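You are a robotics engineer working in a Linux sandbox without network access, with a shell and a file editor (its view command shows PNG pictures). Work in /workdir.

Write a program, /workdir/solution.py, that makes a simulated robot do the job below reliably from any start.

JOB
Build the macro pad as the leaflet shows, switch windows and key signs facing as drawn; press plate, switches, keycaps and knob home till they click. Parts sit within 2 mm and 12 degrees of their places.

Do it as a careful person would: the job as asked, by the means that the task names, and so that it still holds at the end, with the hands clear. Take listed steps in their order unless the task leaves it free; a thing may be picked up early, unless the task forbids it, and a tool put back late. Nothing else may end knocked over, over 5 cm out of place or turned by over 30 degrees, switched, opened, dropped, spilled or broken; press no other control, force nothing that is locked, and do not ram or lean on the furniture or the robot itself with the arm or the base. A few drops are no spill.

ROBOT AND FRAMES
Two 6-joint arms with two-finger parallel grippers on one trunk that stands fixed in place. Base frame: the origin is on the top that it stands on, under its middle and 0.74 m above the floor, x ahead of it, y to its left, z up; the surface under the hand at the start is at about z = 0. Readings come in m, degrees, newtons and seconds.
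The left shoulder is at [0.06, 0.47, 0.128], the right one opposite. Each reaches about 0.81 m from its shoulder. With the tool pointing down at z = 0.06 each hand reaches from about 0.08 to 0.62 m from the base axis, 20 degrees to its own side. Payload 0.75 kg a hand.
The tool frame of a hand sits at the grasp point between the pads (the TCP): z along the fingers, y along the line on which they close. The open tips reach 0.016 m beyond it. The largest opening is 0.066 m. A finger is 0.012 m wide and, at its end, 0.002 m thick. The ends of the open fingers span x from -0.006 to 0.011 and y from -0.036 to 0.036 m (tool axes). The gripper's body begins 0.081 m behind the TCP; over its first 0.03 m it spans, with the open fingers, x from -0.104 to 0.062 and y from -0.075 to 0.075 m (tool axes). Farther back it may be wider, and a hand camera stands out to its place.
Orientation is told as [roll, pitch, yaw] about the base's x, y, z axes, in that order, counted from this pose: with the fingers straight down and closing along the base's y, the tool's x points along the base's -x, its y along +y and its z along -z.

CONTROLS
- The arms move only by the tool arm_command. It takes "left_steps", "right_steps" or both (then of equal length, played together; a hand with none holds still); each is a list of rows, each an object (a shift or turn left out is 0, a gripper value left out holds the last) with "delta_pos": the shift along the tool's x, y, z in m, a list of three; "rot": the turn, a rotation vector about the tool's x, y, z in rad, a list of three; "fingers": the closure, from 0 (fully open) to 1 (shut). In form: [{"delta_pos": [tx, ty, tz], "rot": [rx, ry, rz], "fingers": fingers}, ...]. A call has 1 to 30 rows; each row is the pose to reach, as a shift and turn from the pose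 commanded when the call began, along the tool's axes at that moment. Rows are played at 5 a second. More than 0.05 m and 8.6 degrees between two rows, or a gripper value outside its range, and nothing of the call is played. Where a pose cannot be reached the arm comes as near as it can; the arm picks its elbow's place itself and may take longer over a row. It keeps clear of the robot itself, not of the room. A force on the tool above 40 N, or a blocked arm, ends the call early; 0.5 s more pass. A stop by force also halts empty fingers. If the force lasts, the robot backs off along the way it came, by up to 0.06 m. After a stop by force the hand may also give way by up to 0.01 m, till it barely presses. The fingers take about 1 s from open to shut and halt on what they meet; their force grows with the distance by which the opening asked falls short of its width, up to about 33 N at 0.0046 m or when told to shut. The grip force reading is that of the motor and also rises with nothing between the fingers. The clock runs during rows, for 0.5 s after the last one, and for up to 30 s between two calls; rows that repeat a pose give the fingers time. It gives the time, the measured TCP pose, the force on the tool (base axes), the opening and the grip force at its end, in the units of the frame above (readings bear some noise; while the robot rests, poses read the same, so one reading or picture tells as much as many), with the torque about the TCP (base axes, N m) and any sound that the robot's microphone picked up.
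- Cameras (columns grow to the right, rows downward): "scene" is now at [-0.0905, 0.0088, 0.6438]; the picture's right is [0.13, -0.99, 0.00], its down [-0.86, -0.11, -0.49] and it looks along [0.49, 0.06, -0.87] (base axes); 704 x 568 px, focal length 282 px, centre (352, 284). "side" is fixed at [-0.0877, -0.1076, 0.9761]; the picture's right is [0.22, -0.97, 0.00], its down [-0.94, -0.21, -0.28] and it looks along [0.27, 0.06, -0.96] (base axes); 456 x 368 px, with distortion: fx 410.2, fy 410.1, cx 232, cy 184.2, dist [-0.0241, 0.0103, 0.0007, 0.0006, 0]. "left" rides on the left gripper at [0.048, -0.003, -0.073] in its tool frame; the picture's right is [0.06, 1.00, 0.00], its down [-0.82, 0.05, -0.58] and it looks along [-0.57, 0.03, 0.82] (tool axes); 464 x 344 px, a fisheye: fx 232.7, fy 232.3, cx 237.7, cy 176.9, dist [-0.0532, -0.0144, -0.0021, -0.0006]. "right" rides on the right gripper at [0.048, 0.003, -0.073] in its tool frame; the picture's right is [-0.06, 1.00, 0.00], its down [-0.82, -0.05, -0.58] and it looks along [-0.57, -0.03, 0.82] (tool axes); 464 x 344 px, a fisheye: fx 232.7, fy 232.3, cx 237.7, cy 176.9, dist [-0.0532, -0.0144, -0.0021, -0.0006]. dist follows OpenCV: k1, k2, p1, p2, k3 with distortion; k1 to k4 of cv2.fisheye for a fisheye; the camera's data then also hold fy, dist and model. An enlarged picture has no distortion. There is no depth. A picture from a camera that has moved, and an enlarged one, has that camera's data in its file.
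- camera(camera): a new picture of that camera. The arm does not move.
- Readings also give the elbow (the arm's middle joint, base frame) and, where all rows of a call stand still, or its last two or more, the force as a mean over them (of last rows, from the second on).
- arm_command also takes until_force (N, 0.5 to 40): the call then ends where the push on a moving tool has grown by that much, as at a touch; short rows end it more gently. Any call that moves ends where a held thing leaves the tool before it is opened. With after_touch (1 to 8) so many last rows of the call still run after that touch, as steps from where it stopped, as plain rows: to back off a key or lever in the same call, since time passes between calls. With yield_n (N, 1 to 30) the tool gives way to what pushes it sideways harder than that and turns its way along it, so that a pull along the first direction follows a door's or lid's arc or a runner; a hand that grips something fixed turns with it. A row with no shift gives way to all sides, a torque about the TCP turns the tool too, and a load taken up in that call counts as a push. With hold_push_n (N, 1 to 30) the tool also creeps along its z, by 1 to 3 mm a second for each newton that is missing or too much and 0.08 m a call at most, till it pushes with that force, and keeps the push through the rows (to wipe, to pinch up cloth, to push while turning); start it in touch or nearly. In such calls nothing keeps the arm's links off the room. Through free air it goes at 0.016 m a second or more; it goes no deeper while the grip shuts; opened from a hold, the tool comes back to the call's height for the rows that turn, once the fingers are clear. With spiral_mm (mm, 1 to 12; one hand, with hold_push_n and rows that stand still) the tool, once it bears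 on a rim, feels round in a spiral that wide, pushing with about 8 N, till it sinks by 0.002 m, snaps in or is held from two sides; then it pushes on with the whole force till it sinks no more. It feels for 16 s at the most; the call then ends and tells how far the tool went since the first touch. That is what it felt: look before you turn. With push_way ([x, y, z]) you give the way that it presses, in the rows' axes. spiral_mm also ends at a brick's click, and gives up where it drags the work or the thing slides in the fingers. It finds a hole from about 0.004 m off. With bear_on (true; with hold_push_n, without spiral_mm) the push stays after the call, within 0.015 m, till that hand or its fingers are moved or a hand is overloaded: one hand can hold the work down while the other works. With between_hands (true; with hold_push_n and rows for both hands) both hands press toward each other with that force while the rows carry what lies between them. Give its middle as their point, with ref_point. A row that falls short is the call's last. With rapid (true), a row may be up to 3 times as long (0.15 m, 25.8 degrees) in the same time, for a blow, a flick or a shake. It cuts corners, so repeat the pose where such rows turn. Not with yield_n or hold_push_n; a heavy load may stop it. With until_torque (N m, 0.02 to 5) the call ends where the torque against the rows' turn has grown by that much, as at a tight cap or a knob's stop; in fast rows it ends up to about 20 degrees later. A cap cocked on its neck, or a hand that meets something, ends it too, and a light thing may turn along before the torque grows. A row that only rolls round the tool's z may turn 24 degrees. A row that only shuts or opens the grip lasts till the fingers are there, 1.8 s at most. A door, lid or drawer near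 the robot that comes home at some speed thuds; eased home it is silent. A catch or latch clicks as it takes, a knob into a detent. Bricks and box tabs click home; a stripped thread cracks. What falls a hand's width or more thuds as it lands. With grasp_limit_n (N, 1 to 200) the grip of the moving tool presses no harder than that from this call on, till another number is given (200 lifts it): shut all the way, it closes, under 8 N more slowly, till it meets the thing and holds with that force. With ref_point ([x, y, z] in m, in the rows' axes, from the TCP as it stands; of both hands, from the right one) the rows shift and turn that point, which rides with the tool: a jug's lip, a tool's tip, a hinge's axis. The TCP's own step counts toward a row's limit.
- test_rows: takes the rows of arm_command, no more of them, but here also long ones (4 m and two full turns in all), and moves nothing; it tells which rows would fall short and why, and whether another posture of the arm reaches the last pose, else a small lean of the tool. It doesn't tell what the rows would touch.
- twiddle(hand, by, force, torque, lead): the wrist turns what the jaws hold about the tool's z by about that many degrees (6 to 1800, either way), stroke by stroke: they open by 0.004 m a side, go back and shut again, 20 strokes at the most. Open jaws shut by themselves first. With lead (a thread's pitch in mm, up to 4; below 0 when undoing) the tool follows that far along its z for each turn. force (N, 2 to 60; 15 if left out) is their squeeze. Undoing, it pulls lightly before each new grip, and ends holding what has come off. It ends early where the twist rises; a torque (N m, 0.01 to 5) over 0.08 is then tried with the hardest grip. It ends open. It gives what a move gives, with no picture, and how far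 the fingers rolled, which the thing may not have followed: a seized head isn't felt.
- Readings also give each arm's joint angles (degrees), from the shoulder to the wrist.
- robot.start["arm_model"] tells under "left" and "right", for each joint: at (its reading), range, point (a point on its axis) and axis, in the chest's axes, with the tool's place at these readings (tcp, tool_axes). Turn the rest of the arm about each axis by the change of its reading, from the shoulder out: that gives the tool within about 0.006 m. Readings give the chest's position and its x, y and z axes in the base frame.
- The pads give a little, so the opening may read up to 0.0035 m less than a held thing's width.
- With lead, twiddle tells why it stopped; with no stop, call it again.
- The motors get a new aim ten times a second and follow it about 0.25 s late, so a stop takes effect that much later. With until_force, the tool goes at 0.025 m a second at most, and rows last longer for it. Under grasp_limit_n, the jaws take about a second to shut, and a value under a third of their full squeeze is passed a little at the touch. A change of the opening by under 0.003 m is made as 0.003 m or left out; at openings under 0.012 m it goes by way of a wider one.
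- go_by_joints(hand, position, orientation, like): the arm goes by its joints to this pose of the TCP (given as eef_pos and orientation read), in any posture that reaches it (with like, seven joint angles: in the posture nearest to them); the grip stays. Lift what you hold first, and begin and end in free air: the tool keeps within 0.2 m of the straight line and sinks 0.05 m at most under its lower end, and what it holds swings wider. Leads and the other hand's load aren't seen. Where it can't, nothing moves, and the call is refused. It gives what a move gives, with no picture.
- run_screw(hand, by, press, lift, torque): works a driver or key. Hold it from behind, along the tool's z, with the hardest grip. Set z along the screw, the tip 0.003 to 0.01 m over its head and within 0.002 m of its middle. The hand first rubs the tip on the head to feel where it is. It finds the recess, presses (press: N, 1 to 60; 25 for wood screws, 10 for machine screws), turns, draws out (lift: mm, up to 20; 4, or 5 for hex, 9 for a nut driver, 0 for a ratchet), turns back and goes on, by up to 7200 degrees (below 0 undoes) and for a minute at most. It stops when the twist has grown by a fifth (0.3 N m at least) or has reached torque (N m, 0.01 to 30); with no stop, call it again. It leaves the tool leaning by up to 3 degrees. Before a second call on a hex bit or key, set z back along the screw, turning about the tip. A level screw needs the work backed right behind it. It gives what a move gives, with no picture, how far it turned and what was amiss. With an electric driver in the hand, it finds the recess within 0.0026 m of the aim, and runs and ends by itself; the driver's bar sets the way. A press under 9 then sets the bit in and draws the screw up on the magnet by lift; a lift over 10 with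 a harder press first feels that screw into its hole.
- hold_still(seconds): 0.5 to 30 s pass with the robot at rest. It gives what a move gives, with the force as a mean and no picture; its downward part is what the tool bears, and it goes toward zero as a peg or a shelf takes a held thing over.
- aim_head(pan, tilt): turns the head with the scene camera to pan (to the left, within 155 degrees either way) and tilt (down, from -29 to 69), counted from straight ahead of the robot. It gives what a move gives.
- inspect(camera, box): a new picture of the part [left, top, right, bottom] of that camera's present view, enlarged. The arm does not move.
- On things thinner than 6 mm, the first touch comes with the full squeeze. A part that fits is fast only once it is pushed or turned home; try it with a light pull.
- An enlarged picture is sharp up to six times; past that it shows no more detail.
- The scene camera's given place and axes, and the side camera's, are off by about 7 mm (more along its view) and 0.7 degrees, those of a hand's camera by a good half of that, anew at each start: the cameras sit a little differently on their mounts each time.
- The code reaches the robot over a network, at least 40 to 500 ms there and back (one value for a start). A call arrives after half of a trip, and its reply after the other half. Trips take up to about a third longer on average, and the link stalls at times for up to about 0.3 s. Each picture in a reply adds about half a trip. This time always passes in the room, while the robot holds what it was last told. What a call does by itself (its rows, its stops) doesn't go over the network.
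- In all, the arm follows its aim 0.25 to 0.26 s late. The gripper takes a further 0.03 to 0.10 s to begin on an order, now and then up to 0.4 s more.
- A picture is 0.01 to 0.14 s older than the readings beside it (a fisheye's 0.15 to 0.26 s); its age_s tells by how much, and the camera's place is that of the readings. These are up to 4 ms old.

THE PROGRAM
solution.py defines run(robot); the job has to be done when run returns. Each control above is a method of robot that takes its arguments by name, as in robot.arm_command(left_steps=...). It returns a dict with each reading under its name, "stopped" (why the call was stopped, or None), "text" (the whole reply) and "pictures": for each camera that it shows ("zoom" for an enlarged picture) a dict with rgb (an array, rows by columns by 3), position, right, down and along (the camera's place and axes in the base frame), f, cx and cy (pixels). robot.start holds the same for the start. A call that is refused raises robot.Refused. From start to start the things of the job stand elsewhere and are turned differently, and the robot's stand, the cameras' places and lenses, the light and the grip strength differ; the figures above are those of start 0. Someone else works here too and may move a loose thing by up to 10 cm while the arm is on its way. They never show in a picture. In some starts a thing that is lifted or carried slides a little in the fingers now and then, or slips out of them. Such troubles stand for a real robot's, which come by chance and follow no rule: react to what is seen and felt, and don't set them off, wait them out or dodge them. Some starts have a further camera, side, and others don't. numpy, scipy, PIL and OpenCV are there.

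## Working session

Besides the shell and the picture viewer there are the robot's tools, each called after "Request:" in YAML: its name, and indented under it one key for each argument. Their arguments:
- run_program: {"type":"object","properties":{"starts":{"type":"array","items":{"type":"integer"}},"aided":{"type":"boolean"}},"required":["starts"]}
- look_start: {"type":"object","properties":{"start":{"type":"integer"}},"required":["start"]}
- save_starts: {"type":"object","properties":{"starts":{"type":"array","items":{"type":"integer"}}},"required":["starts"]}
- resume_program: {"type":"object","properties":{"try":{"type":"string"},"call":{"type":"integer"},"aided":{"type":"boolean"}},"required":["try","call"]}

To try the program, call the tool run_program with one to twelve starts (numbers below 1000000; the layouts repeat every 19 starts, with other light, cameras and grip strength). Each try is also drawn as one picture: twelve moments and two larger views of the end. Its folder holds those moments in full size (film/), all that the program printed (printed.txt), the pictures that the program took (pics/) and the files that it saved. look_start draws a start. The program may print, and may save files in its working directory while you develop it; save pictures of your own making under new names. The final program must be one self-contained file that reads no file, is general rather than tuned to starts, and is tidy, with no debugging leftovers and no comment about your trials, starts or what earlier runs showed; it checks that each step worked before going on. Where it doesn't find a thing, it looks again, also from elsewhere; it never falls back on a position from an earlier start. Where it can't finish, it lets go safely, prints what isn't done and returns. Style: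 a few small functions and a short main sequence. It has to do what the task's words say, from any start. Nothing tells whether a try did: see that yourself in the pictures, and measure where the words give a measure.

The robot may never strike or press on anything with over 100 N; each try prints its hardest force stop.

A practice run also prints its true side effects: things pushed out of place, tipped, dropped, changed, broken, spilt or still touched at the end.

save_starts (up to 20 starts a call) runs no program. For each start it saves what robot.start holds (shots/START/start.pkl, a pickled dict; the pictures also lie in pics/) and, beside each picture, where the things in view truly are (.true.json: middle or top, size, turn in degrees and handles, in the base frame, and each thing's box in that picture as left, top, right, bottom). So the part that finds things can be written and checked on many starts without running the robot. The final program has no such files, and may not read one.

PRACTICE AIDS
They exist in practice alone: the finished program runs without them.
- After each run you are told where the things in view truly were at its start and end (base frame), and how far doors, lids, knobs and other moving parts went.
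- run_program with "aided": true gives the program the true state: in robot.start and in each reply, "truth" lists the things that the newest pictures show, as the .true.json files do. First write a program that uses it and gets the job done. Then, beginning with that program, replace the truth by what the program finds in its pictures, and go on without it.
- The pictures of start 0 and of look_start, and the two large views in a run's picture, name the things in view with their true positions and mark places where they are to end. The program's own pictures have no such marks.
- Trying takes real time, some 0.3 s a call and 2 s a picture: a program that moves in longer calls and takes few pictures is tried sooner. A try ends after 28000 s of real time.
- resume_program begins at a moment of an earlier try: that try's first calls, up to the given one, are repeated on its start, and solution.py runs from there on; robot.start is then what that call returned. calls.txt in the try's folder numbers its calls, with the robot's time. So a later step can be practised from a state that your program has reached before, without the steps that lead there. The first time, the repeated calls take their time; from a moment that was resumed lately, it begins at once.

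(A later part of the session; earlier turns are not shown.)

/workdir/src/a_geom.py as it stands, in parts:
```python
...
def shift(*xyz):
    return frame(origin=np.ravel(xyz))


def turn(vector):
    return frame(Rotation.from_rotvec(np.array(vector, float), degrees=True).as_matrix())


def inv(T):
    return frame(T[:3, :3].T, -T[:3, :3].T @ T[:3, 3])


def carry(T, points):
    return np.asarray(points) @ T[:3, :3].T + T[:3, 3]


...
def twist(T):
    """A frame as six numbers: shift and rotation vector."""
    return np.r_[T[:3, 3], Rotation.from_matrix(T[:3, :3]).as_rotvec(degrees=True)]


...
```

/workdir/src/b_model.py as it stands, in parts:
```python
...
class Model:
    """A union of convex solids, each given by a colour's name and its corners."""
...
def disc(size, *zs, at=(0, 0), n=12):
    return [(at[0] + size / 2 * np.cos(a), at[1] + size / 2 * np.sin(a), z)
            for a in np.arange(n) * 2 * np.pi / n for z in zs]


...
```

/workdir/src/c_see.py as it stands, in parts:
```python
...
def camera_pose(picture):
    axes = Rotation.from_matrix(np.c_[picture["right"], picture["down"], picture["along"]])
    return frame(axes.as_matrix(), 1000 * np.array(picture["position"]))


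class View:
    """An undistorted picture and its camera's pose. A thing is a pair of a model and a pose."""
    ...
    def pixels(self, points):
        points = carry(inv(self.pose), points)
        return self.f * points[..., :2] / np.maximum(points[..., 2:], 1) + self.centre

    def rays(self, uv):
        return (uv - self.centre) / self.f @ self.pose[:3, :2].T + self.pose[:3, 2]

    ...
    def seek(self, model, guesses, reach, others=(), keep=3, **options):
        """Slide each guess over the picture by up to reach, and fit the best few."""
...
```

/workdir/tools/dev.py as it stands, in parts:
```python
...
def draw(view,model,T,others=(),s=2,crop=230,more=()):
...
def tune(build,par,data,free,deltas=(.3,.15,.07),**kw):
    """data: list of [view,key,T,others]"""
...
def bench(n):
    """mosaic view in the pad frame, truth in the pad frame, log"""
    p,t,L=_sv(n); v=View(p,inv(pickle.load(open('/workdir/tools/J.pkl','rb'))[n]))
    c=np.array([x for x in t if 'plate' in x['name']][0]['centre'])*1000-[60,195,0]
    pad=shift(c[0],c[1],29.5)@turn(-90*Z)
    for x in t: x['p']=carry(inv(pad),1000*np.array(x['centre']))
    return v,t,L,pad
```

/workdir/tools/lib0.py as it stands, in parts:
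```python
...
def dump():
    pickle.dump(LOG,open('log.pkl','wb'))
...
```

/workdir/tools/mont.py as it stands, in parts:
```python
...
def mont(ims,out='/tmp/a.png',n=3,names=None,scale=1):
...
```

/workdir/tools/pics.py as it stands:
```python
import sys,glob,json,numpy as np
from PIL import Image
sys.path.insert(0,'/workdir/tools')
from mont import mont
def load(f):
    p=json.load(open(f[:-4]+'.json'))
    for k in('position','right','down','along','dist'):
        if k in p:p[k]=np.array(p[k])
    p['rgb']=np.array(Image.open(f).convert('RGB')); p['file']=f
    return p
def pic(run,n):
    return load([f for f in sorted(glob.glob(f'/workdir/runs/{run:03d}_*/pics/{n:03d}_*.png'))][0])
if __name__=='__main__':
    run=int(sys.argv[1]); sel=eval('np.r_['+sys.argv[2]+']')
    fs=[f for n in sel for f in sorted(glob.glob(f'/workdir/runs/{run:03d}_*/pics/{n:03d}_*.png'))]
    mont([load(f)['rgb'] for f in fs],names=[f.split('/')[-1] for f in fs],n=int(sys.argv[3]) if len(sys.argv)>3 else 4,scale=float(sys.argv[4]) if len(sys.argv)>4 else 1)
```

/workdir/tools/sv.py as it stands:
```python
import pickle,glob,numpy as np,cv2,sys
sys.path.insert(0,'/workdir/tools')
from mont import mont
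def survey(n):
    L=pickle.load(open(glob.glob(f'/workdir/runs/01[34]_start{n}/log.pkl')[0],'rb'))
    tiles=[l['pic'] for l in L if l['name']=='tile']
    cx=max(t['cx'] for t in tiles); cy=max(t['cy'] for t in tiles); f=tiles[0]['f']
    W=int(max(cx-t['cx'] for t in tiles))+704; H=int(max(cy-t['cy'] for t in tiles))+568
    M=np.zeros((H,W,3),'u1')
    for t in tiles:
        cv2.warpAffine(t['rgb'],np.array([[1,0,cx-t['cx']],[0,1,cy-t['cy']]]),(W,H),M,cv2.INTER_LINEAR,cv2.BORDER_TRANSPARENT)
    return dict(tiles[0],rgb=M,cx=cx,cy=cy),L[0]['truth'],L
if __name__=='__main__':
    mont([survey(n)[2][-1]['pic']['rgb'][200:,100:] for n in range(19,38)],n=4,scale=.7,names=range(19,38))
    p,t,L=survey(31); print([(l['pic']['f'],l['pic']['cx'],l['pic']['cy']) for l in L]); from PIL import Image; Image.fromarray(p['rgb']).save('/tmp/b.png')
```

View /tmp/a.png

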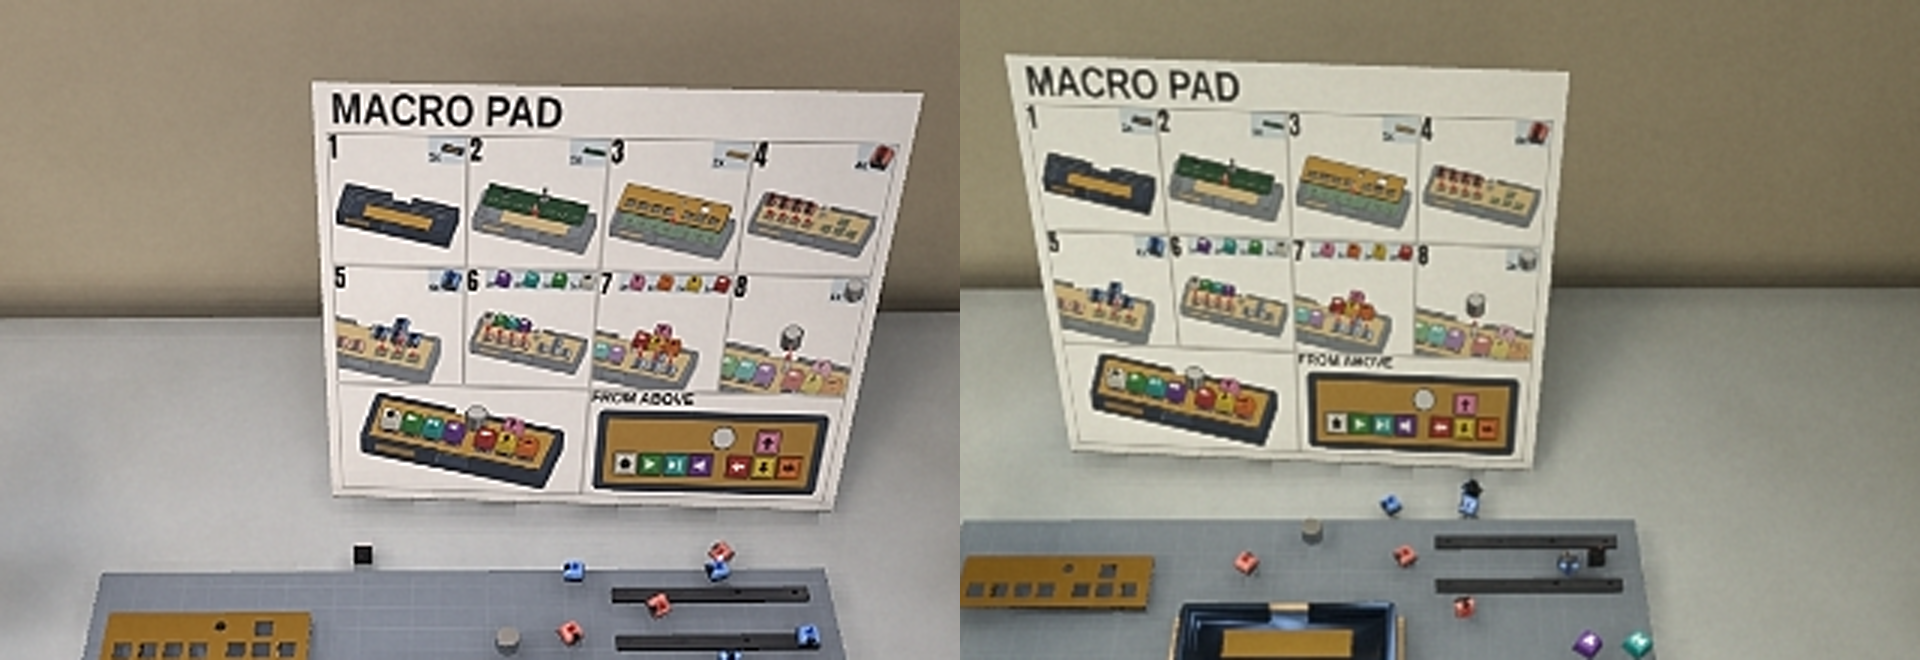

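```bash
cd /workdir; cat > /tmp/l.py <<'E'
exec(open('tools/dev.py').read())
from scipy.optimize import least_squares
C={19:[(313,82),(923,93),(332,494),(833,510)],23:[(45,54),(609,72),(110,449),(572,467)]}
F={19:[(594,411),(827,416),(591,489),(815,494)],23:[(348,372),(561,378),(349,445),(555,453)]}
for n in C:
    v,t,L,pad=bench(n); v=View(L[0]['pic'],v.pose); uv=(np.array(C[n])+.5)/3-.5+[200,60]
    def T(x): return shift(x[0],x[1],TABLE+3)@turn(Z*x[2])@turn(X*-x[3])
    def res(x): return (v.pixels(carry(T(x),[(-x[4]/2,0,x[5]),(x[4]/2,0,x[5]),(-x[4]/2,0,0),(x[4]/2,0,0)]))-uv).ravel()
    r=least_squares(res,[0,200,0,20,400,300]); print(r.x,r.fun)
    A=inv(T(r.x)); o=carry(A,v.pose[:3,3]); d=v.rays((np.array(F[n])+.5)/3-.5+[200,60])@A[:3,:3].T
    print(o-d*o[1]/d[:,1:2])
ys=[]
for n in range(19,38):
    v,t,L,pad=bench(n); P=np.array([x['p'] for x in t if 'pad ' in x['name']]); print(n,pad[:2,3],P.min(0),P.max(0), [ (x['p'][:2],x['tilt']) for x in t if 'board' in x['name']])
E
OMP_NUM_THREADS=1 python3 /tmp/l.py
```

```text
[100.94 207.53  -2.8   30.16 423.89 301.9 ] [-0.   -0.05 -0.    0.05  0.    0.04  0.   -0.04]
[[  4.73   0.    77.04]
 [191.2    0.    78.38]
 [  7.86   0.    11.64]
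 [194.34   0.    13.33]]
[ -5.2  208.81  -3.25  29.68 424.09 301.46] [-0.01  0.24  0.01 -0.24  0.01 -0.21 -0.01  0.21]
[[ 10.42   0.    76.82]
 [195.43   0.    78.76]
 [  9.26   0.    12.35]
 [195.63   0.    12.8 ]]
19 [240.   0.] [ -81.  -166.   -23.5] [332.  148.   -8.5] [(array([-258.,  -84.]), 8)]
20 [290.  50.] [ -83.  -168.   -23.5] [358.  144.  -10.5] [(array([-201., -112.]), 7)]
21 [240.  50.] [ -92.  -198.   -23.5] [344.  177.  -10.5] [(array([-209.,  -62.]), 0)]
22 [240.   0.] [ -36.  -245.   -23.5] [292.  177.  -10.5] [(array([-184.,  -95.]), 0)]
23 [290. 100.] [ -39.  -161.   -23.5] [338.  164.  -10.5] [(array([-146., -106.]), 8)]
24 [290.   0.] [ -96.  -236.   -23.5] [348.  147.  -10.5] [(array([-210., -131.]), 9)]
25 [290. 100.] [ -70.  -175.   -23.5] [321.  166.   -8.5] [(array([-232.,  -33.]), 7)]
26 [290.  50.] [ -77.  -238.   -23.5] [378.  143.  -10.5] [(array([-208.,  -85.]), 6)]
27 [290.  50.] [ -61.  -204.   -23.5] [288.  163.  -10.5] [(array([-167.,  -47.]), 14)]
28 [290.  50.] [-163.  -152.   -23.5] [301.  166.  -10.5] [(array([ 53., -85.]), 0)]
29 [240.   0.] [ -61.  -174.   -23.5] [336.  152.  -10.5] [(array([-252.,  -83.]), 0)]
30 [240.   0.] [-162.  -241.   -23.5] [314.  144.  -10.5] [(array([-224.,  -22.]), 5)]
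31 [290.   0.] [-131.  -148.   -23.5] [325.  165.  -10.5] [(array([-242.,  -88.]), 0)]
32 [240.   0.] [-117.  -144.   -23.5] [345.  121.  -10.5] [(array([-268.,  -83.]), 8)]
33 [290.  50.] [ -35.  -154.   -23.5] [331.  163.  -10.5] [(array([-119., -102.]), 13)]
34 [290.   0.] [ -88.  -130.   -23.5] [316.  160.  -10.5] [(array([-229.,  -25.]), 5)]
35 [290.  50.] [ -94.  -198.   -23.5] [345.  147.  -10.5] [(array([-217.,  -85.]), 8)]
36 [190.  50.] [-156.  -118.   -23.5] [346.  145.   -5.5] [(array([-173., -101.]), 8)]
37 [290.  50.] [  10.  -239.   -23.5] [361.  150.  -10.5] [(array([-179.,  -64.]), 7)]
```

```bash
cd /workdir; cat > /tmp/l.py <<'E'
exec(open('tools/dev.py').read())
import json
t=[x for x in json.load(open('shots/1/pics/000_scene.true.json'))['things'] if 'board' in x['name']][0]; print(t)
B=MODELS['board']; ims=[]; D=[]
for n in (41,42,48,49):
    p=pic(7,n); v=View(p,camera_pose(p))
    G=[shift(1000*np.array(t['centre'])-9.4*Z)@turn(Z*(t['yaw']+a))@turn(Y*b) for a in (-4,0,4) for b in (-t['tilt'],t['tilt'])]
    T,q=v.seek(B,G,12,reaches=(4,3,2,1,.7,.5)); print(twist(T),q); ims.append(draw(v,B,T,crop=0)); D.append([v,0,T])
mont(ims,n=2); pickle.dump([d[2] for d in D],open('/tmp/B.pkl','wb'))
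E
OMP_NUM_THREADS=1 python3 /tmp/l.py
```

```text
{'name': 'green circuit board', 'centre': [0.178, 0.251, 0.02], 'size': [0.148, 0.042, 0.022], 'yaw': -161.0, 'tilt': 7, 'foot_top_z': [0.0, 0.04], 'box': [204, 295, 240, 366]}
[ 173.06  255.43   11.38   11.36   -1.39 -159.62] 0.45197248440628085
[ 173.1   256.27    6.5     8.33    1.61 -159.27] 0.6686726091677774
[ 177.15  250.84    4.87    6.98    0.17 -159.86] 0.6520736810019793
[ 177.49  250.14    4.04    7.3     0.   -159.76] 0.6641332491937073
```

View /tmp/a.png

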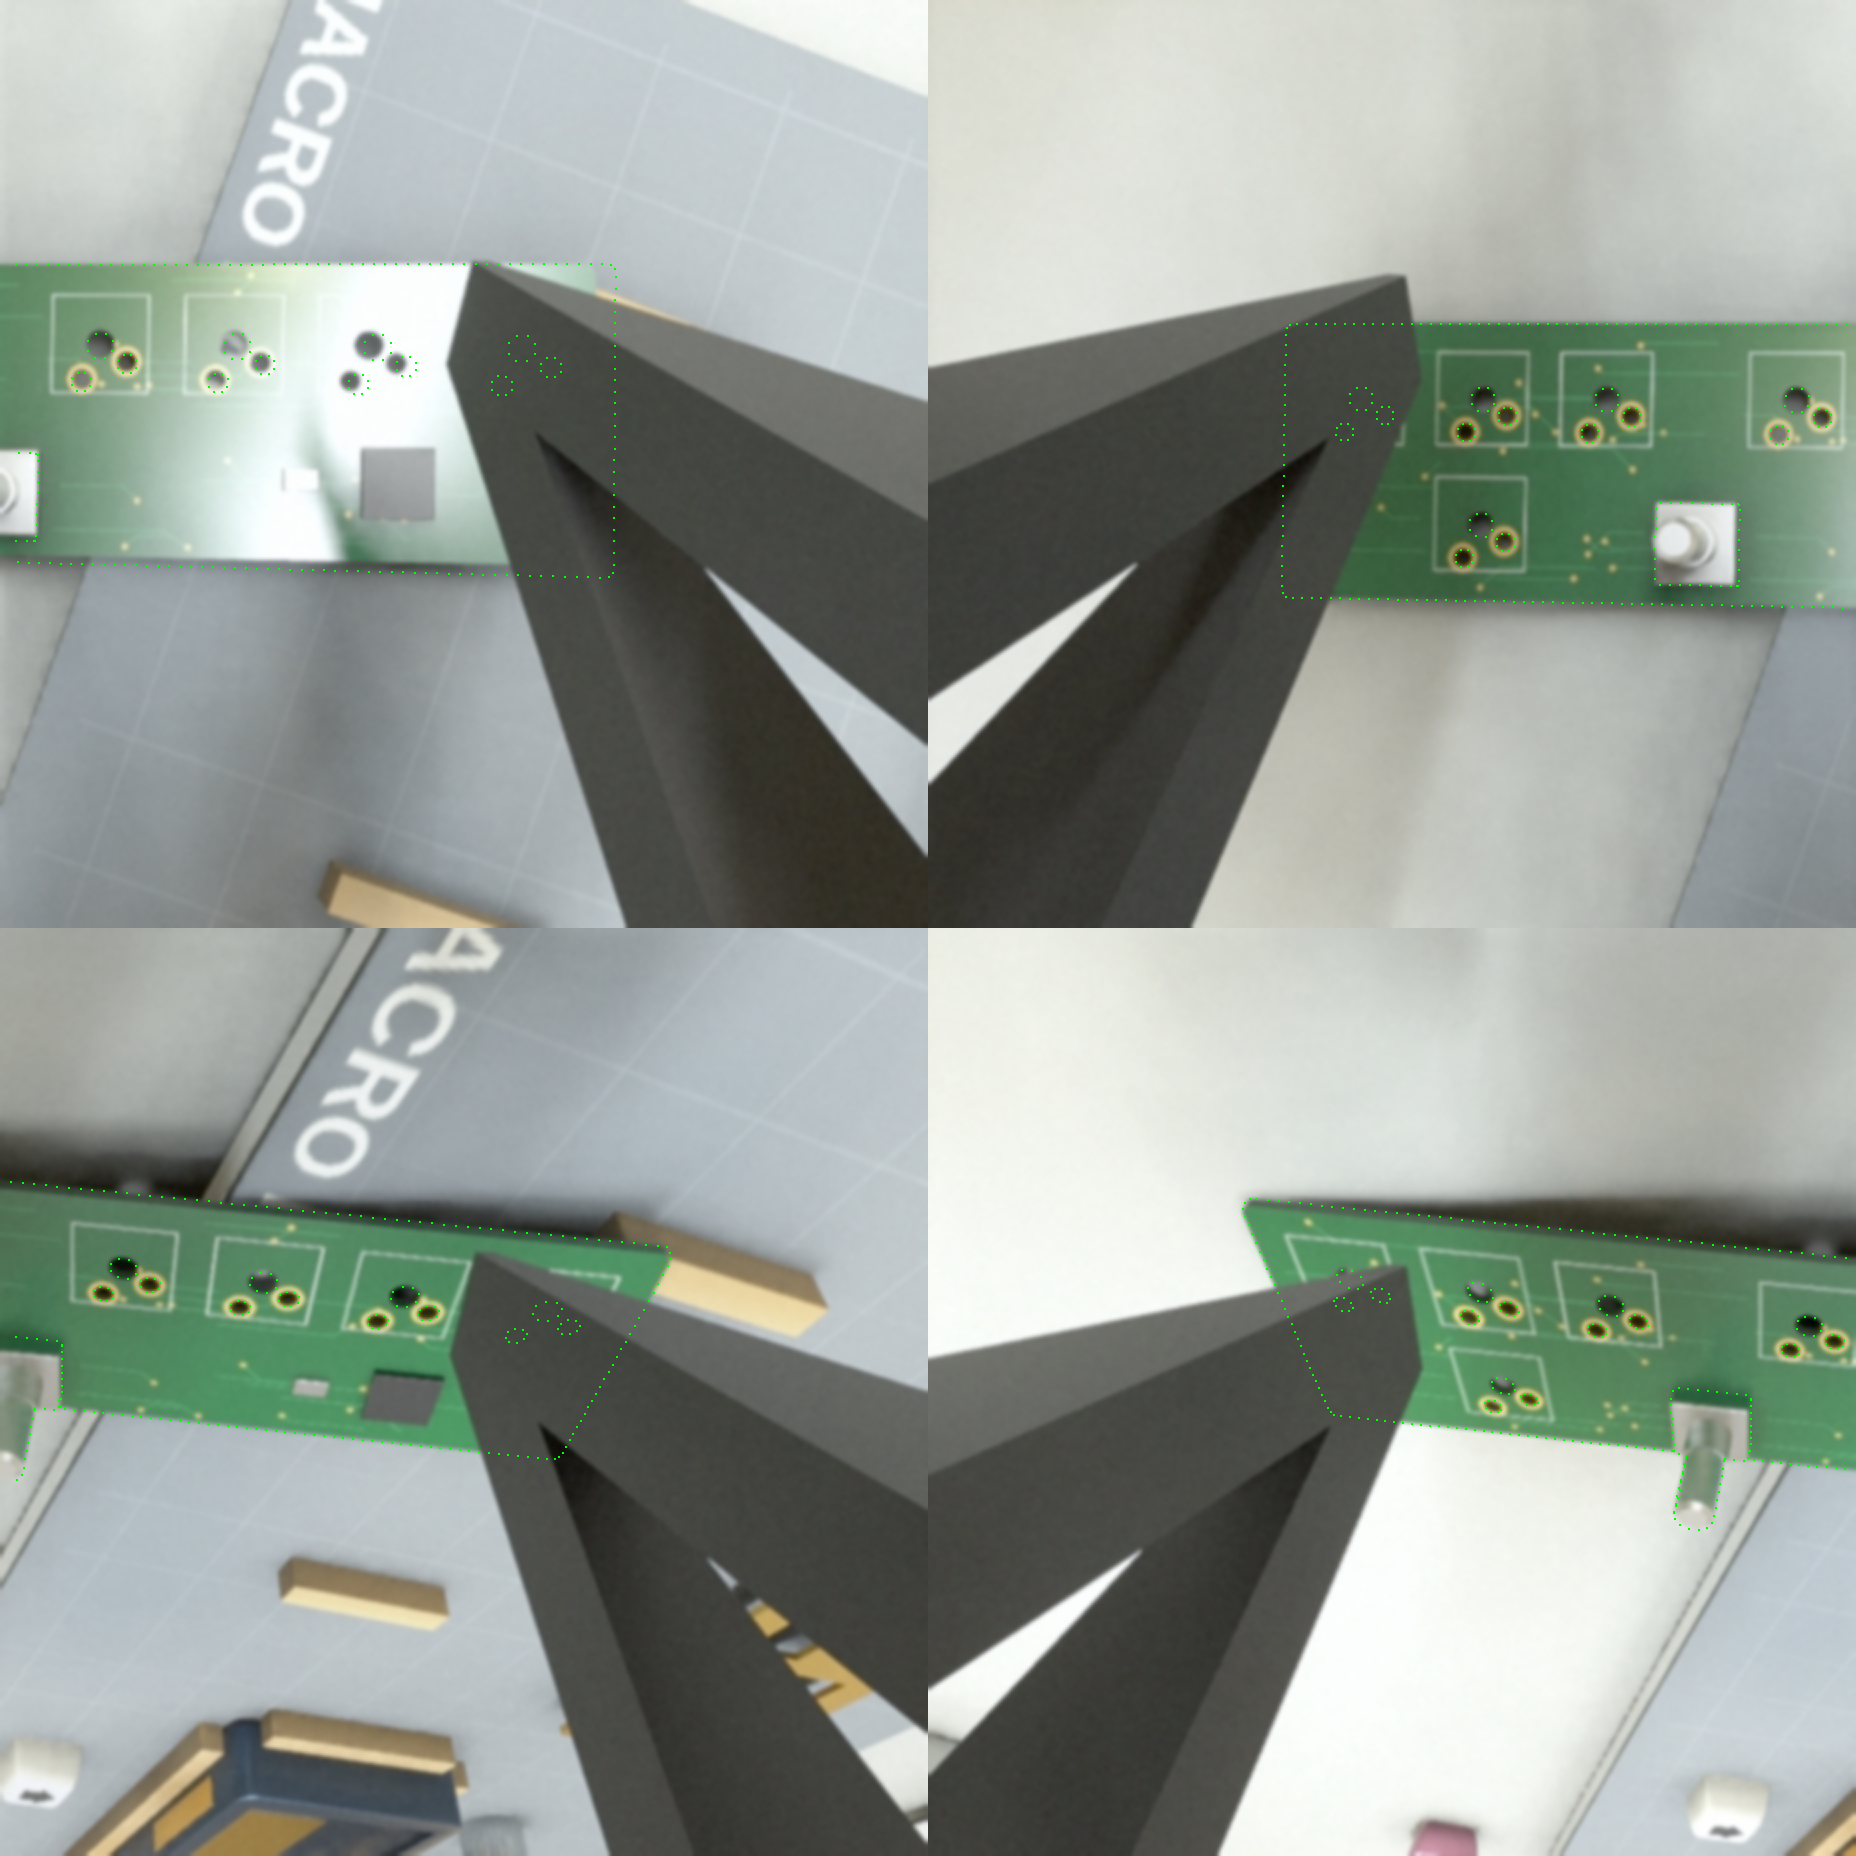

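```bash
cd /workdir; cat > /tmp/l.py <<'E'
exec(open('tools/dev.py').read())
for s in (0,5,11):
    S=pickle.load(open(f'shots/{s}/start.pkl','rb')); print(S['chest position'],S['chest axes'][0],[S['arm_model'][h]['point'][1] for h in('left','right')],S['arm_model']['left']['range'])
print([k for k in S]); print({k:v for k,v in S['pictures']['left'].items() if k!='rgb'})
def build(k,p):
    holes=[("black",disc(size,-1,.02,at=key+at,n=12)) for key in KEYS.values() for size,at in ((p['c'],(0,0)),(p['h'],(-3.81,2.54)),(p['h'],(2.54,5.08)))]
    S=(p['sx'],p['sy'])
    return Model(holes+[("board",box(148,42,-.05,0,r=p['r'])),("black",box(148,42,-1.6,-.05,r=p['r'])),("steel",disc(p['d'],0,p['H'],at=S)),("steel",disc(p['D'],0,p['Hb'],at=S)),
      ("light",np.array(box(p['b'],p['b'],p['hb']-.05,p['hb']))+[*S,0]),("board shade",np.array(box(p['b'],p['b'],0,p['hb']-.05))+[*S,0]),
      ("black",np.array(box(p['cw'],p['cw'],0,1))+[p['cx'],p['cy'],0])],1)
par=dict(c=4,h=3,sx=9.5,sy=12,r=1,d=6,H=20,D=7,Hb=8,b=12,hb=3,cw=10,cx=-46,cy=10)
Ts=pickle.load(open('/tmp/B.pkl','rb')); D=[]
for n,T in zip((42,48,49),Ts[1:]):
    p=pic(7,n); D.append([View(p,camera_pose(p)),0,T])
B=build(0,par)
for n in (21,22,23,24,28,29,31,33):
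    v,t,L,pad=bench(n); x=[x for x in t if 'board' in x['name']][0]
    G=[shift(x['p']-9.4*Z)@turn(Z*(x['yaw']+90))@turn(Y*b) for b in (-x['tilt'],x['tilt'])]
    T,q=v.seek(B,G,8); print(n,twist(inv(G[0])@T),q); D.append([v,0,T])
tune(build,par,D,['cx','cy','cw','H','Hb','hb'],(1,.4))
tune(build,par,D,list(par),(.3,.12))
mont([draw(d[0],build(0,par),d[2],s=2 if i<3 else 3,crop=300) for i,d in enumerate(D[:6])],n=3)
E
OMP_NUM_THREADS=1 python3 /tmp/l.py
```

```text
[0.0, 0.0001, 0.1281] [1.0, 0.0, 0.0] [[0.06, 0.47, 0.0], [0.06, -0.47, 0.0]] [[-175.0, 175.0], [-104.0, 70.0], [0.0, 0.0], [2.0, 178.0], [-175.0, 175.0], [-105.0, 126.0], [-175.0, 175.0]]
[-0.0001, 0.0, 0.1279] [1.0, 0.0004, 0.0] [[0.06, 0.47, 0.0], [0.06, -0.47, 0.0]] [[-175.0, 175.0], [-104.0, 70.0], [0.0, 0.0], [2.0, 178.0], [-175.0, 175.0], [-105.0, 126.0], [-175.0, 175.0]]
[-0.0001, 0.0001, 0.1279] [1.0, 0.0004, 0.0] [[0.06, 0.47, 0.0], [0.06, -0.47, 0.0]] [[-175.0, 175.0], [-104.0, 70.0], [0.0, 0.0], [2.0, 178.0], [-175.0, 175.0], [-105.0, 126.0], [-175.0, 175.0]]
['stopped', 'text', 'time_s', 'left_eef_pos', 'left_orientation', 'left_ft_force', 'left_torque', 'left_gripper_width', 'left_gripper_force', 'left_joint angles', 'left_elbow', 'right_eef_pos', 'right_orientation', 'right_ft_force', 'right_torque', 'right_gripper_width', 'right_gripper_force', 'right_joint angles', 'right_elbow', 'chest position', 'chest axes', 'head pan, tilt', 'pictures', 'arm_model']
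{'position': array([0.3 , 0.06, 0.29]), 'right': array([-0.05,  1.  ,  0.01]), 'down': array([0.82, 0.04, 0.57]), 'along': array([ 0.57,  0.04, -0.82]), 'f': 232.7, 'cx': 237.7, 'cy': 176.9, 'fy': 232.3, 'dist': array([-0.05, -0.01, -0.  , -0.  ]), 'model': 'fisheye', 'age_s': 0.248}
21 [ 0.76  0.81 -1.25 -0.53 -0.6   0.52] 0.8331466933501233
22 [-0.32  0.18 -0.13  0.45  0.55 -0.28] 0.7757286711647995
23 [ 2.55  0.03 -1.39 -0.15 -0.09 -0.35] 0.776508743545346
24 [ 2.34 -0.15  4.61  3.18  3.54  0.35] 0.3337383006014082
28 [-0.19  0.65 -0.99  2.12 -0.27  0.37] 0.7988801879482846
29 [-0.42  0.37 -0.99  0.63  0.66  0.09] 0.8690590939258808
31 [-0.28 -0.4  -0.45 -0.61  0.42 -0.33] 0.7814130771243675
33 [-1.19  0.45  2.83 -0.87 22.76  0.46] 0.35874818727673574
1 0.714 {'cx': -47, 'cy': 10, 'cw': 10, 'H': 19, 'Hb': 5, 'hb': 3}
0.4 0.722 {'cx': -47, 'cy': 10, 'cw': 10.4, 'H': 19.4, 'Hb': 5, 'hb': 3}
0.3 0.77 {'c': 4, 'h': 2.4, 'sx': 9.5, 'sy': 12, 'r': 1.3, 'd': 6, 'H': 19.4, 'D': 7.3, 'Hb': 5, 'b': 12, 'hb': 3, 'cw': 10.4, 'cx': -47, 'cy': 10}
0.12 0.771 {'c': 4, 'h': 2.4, 'sx': 9.5, 'sy': 12, 'r': 1.3, 'd': 6, 'H': 19.4, 'D': 7.42, 'Hb': 5, 'b': 12, 'hb': 3, 'cw': 10.28, 'cx': -47, 'cy': 10}
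```

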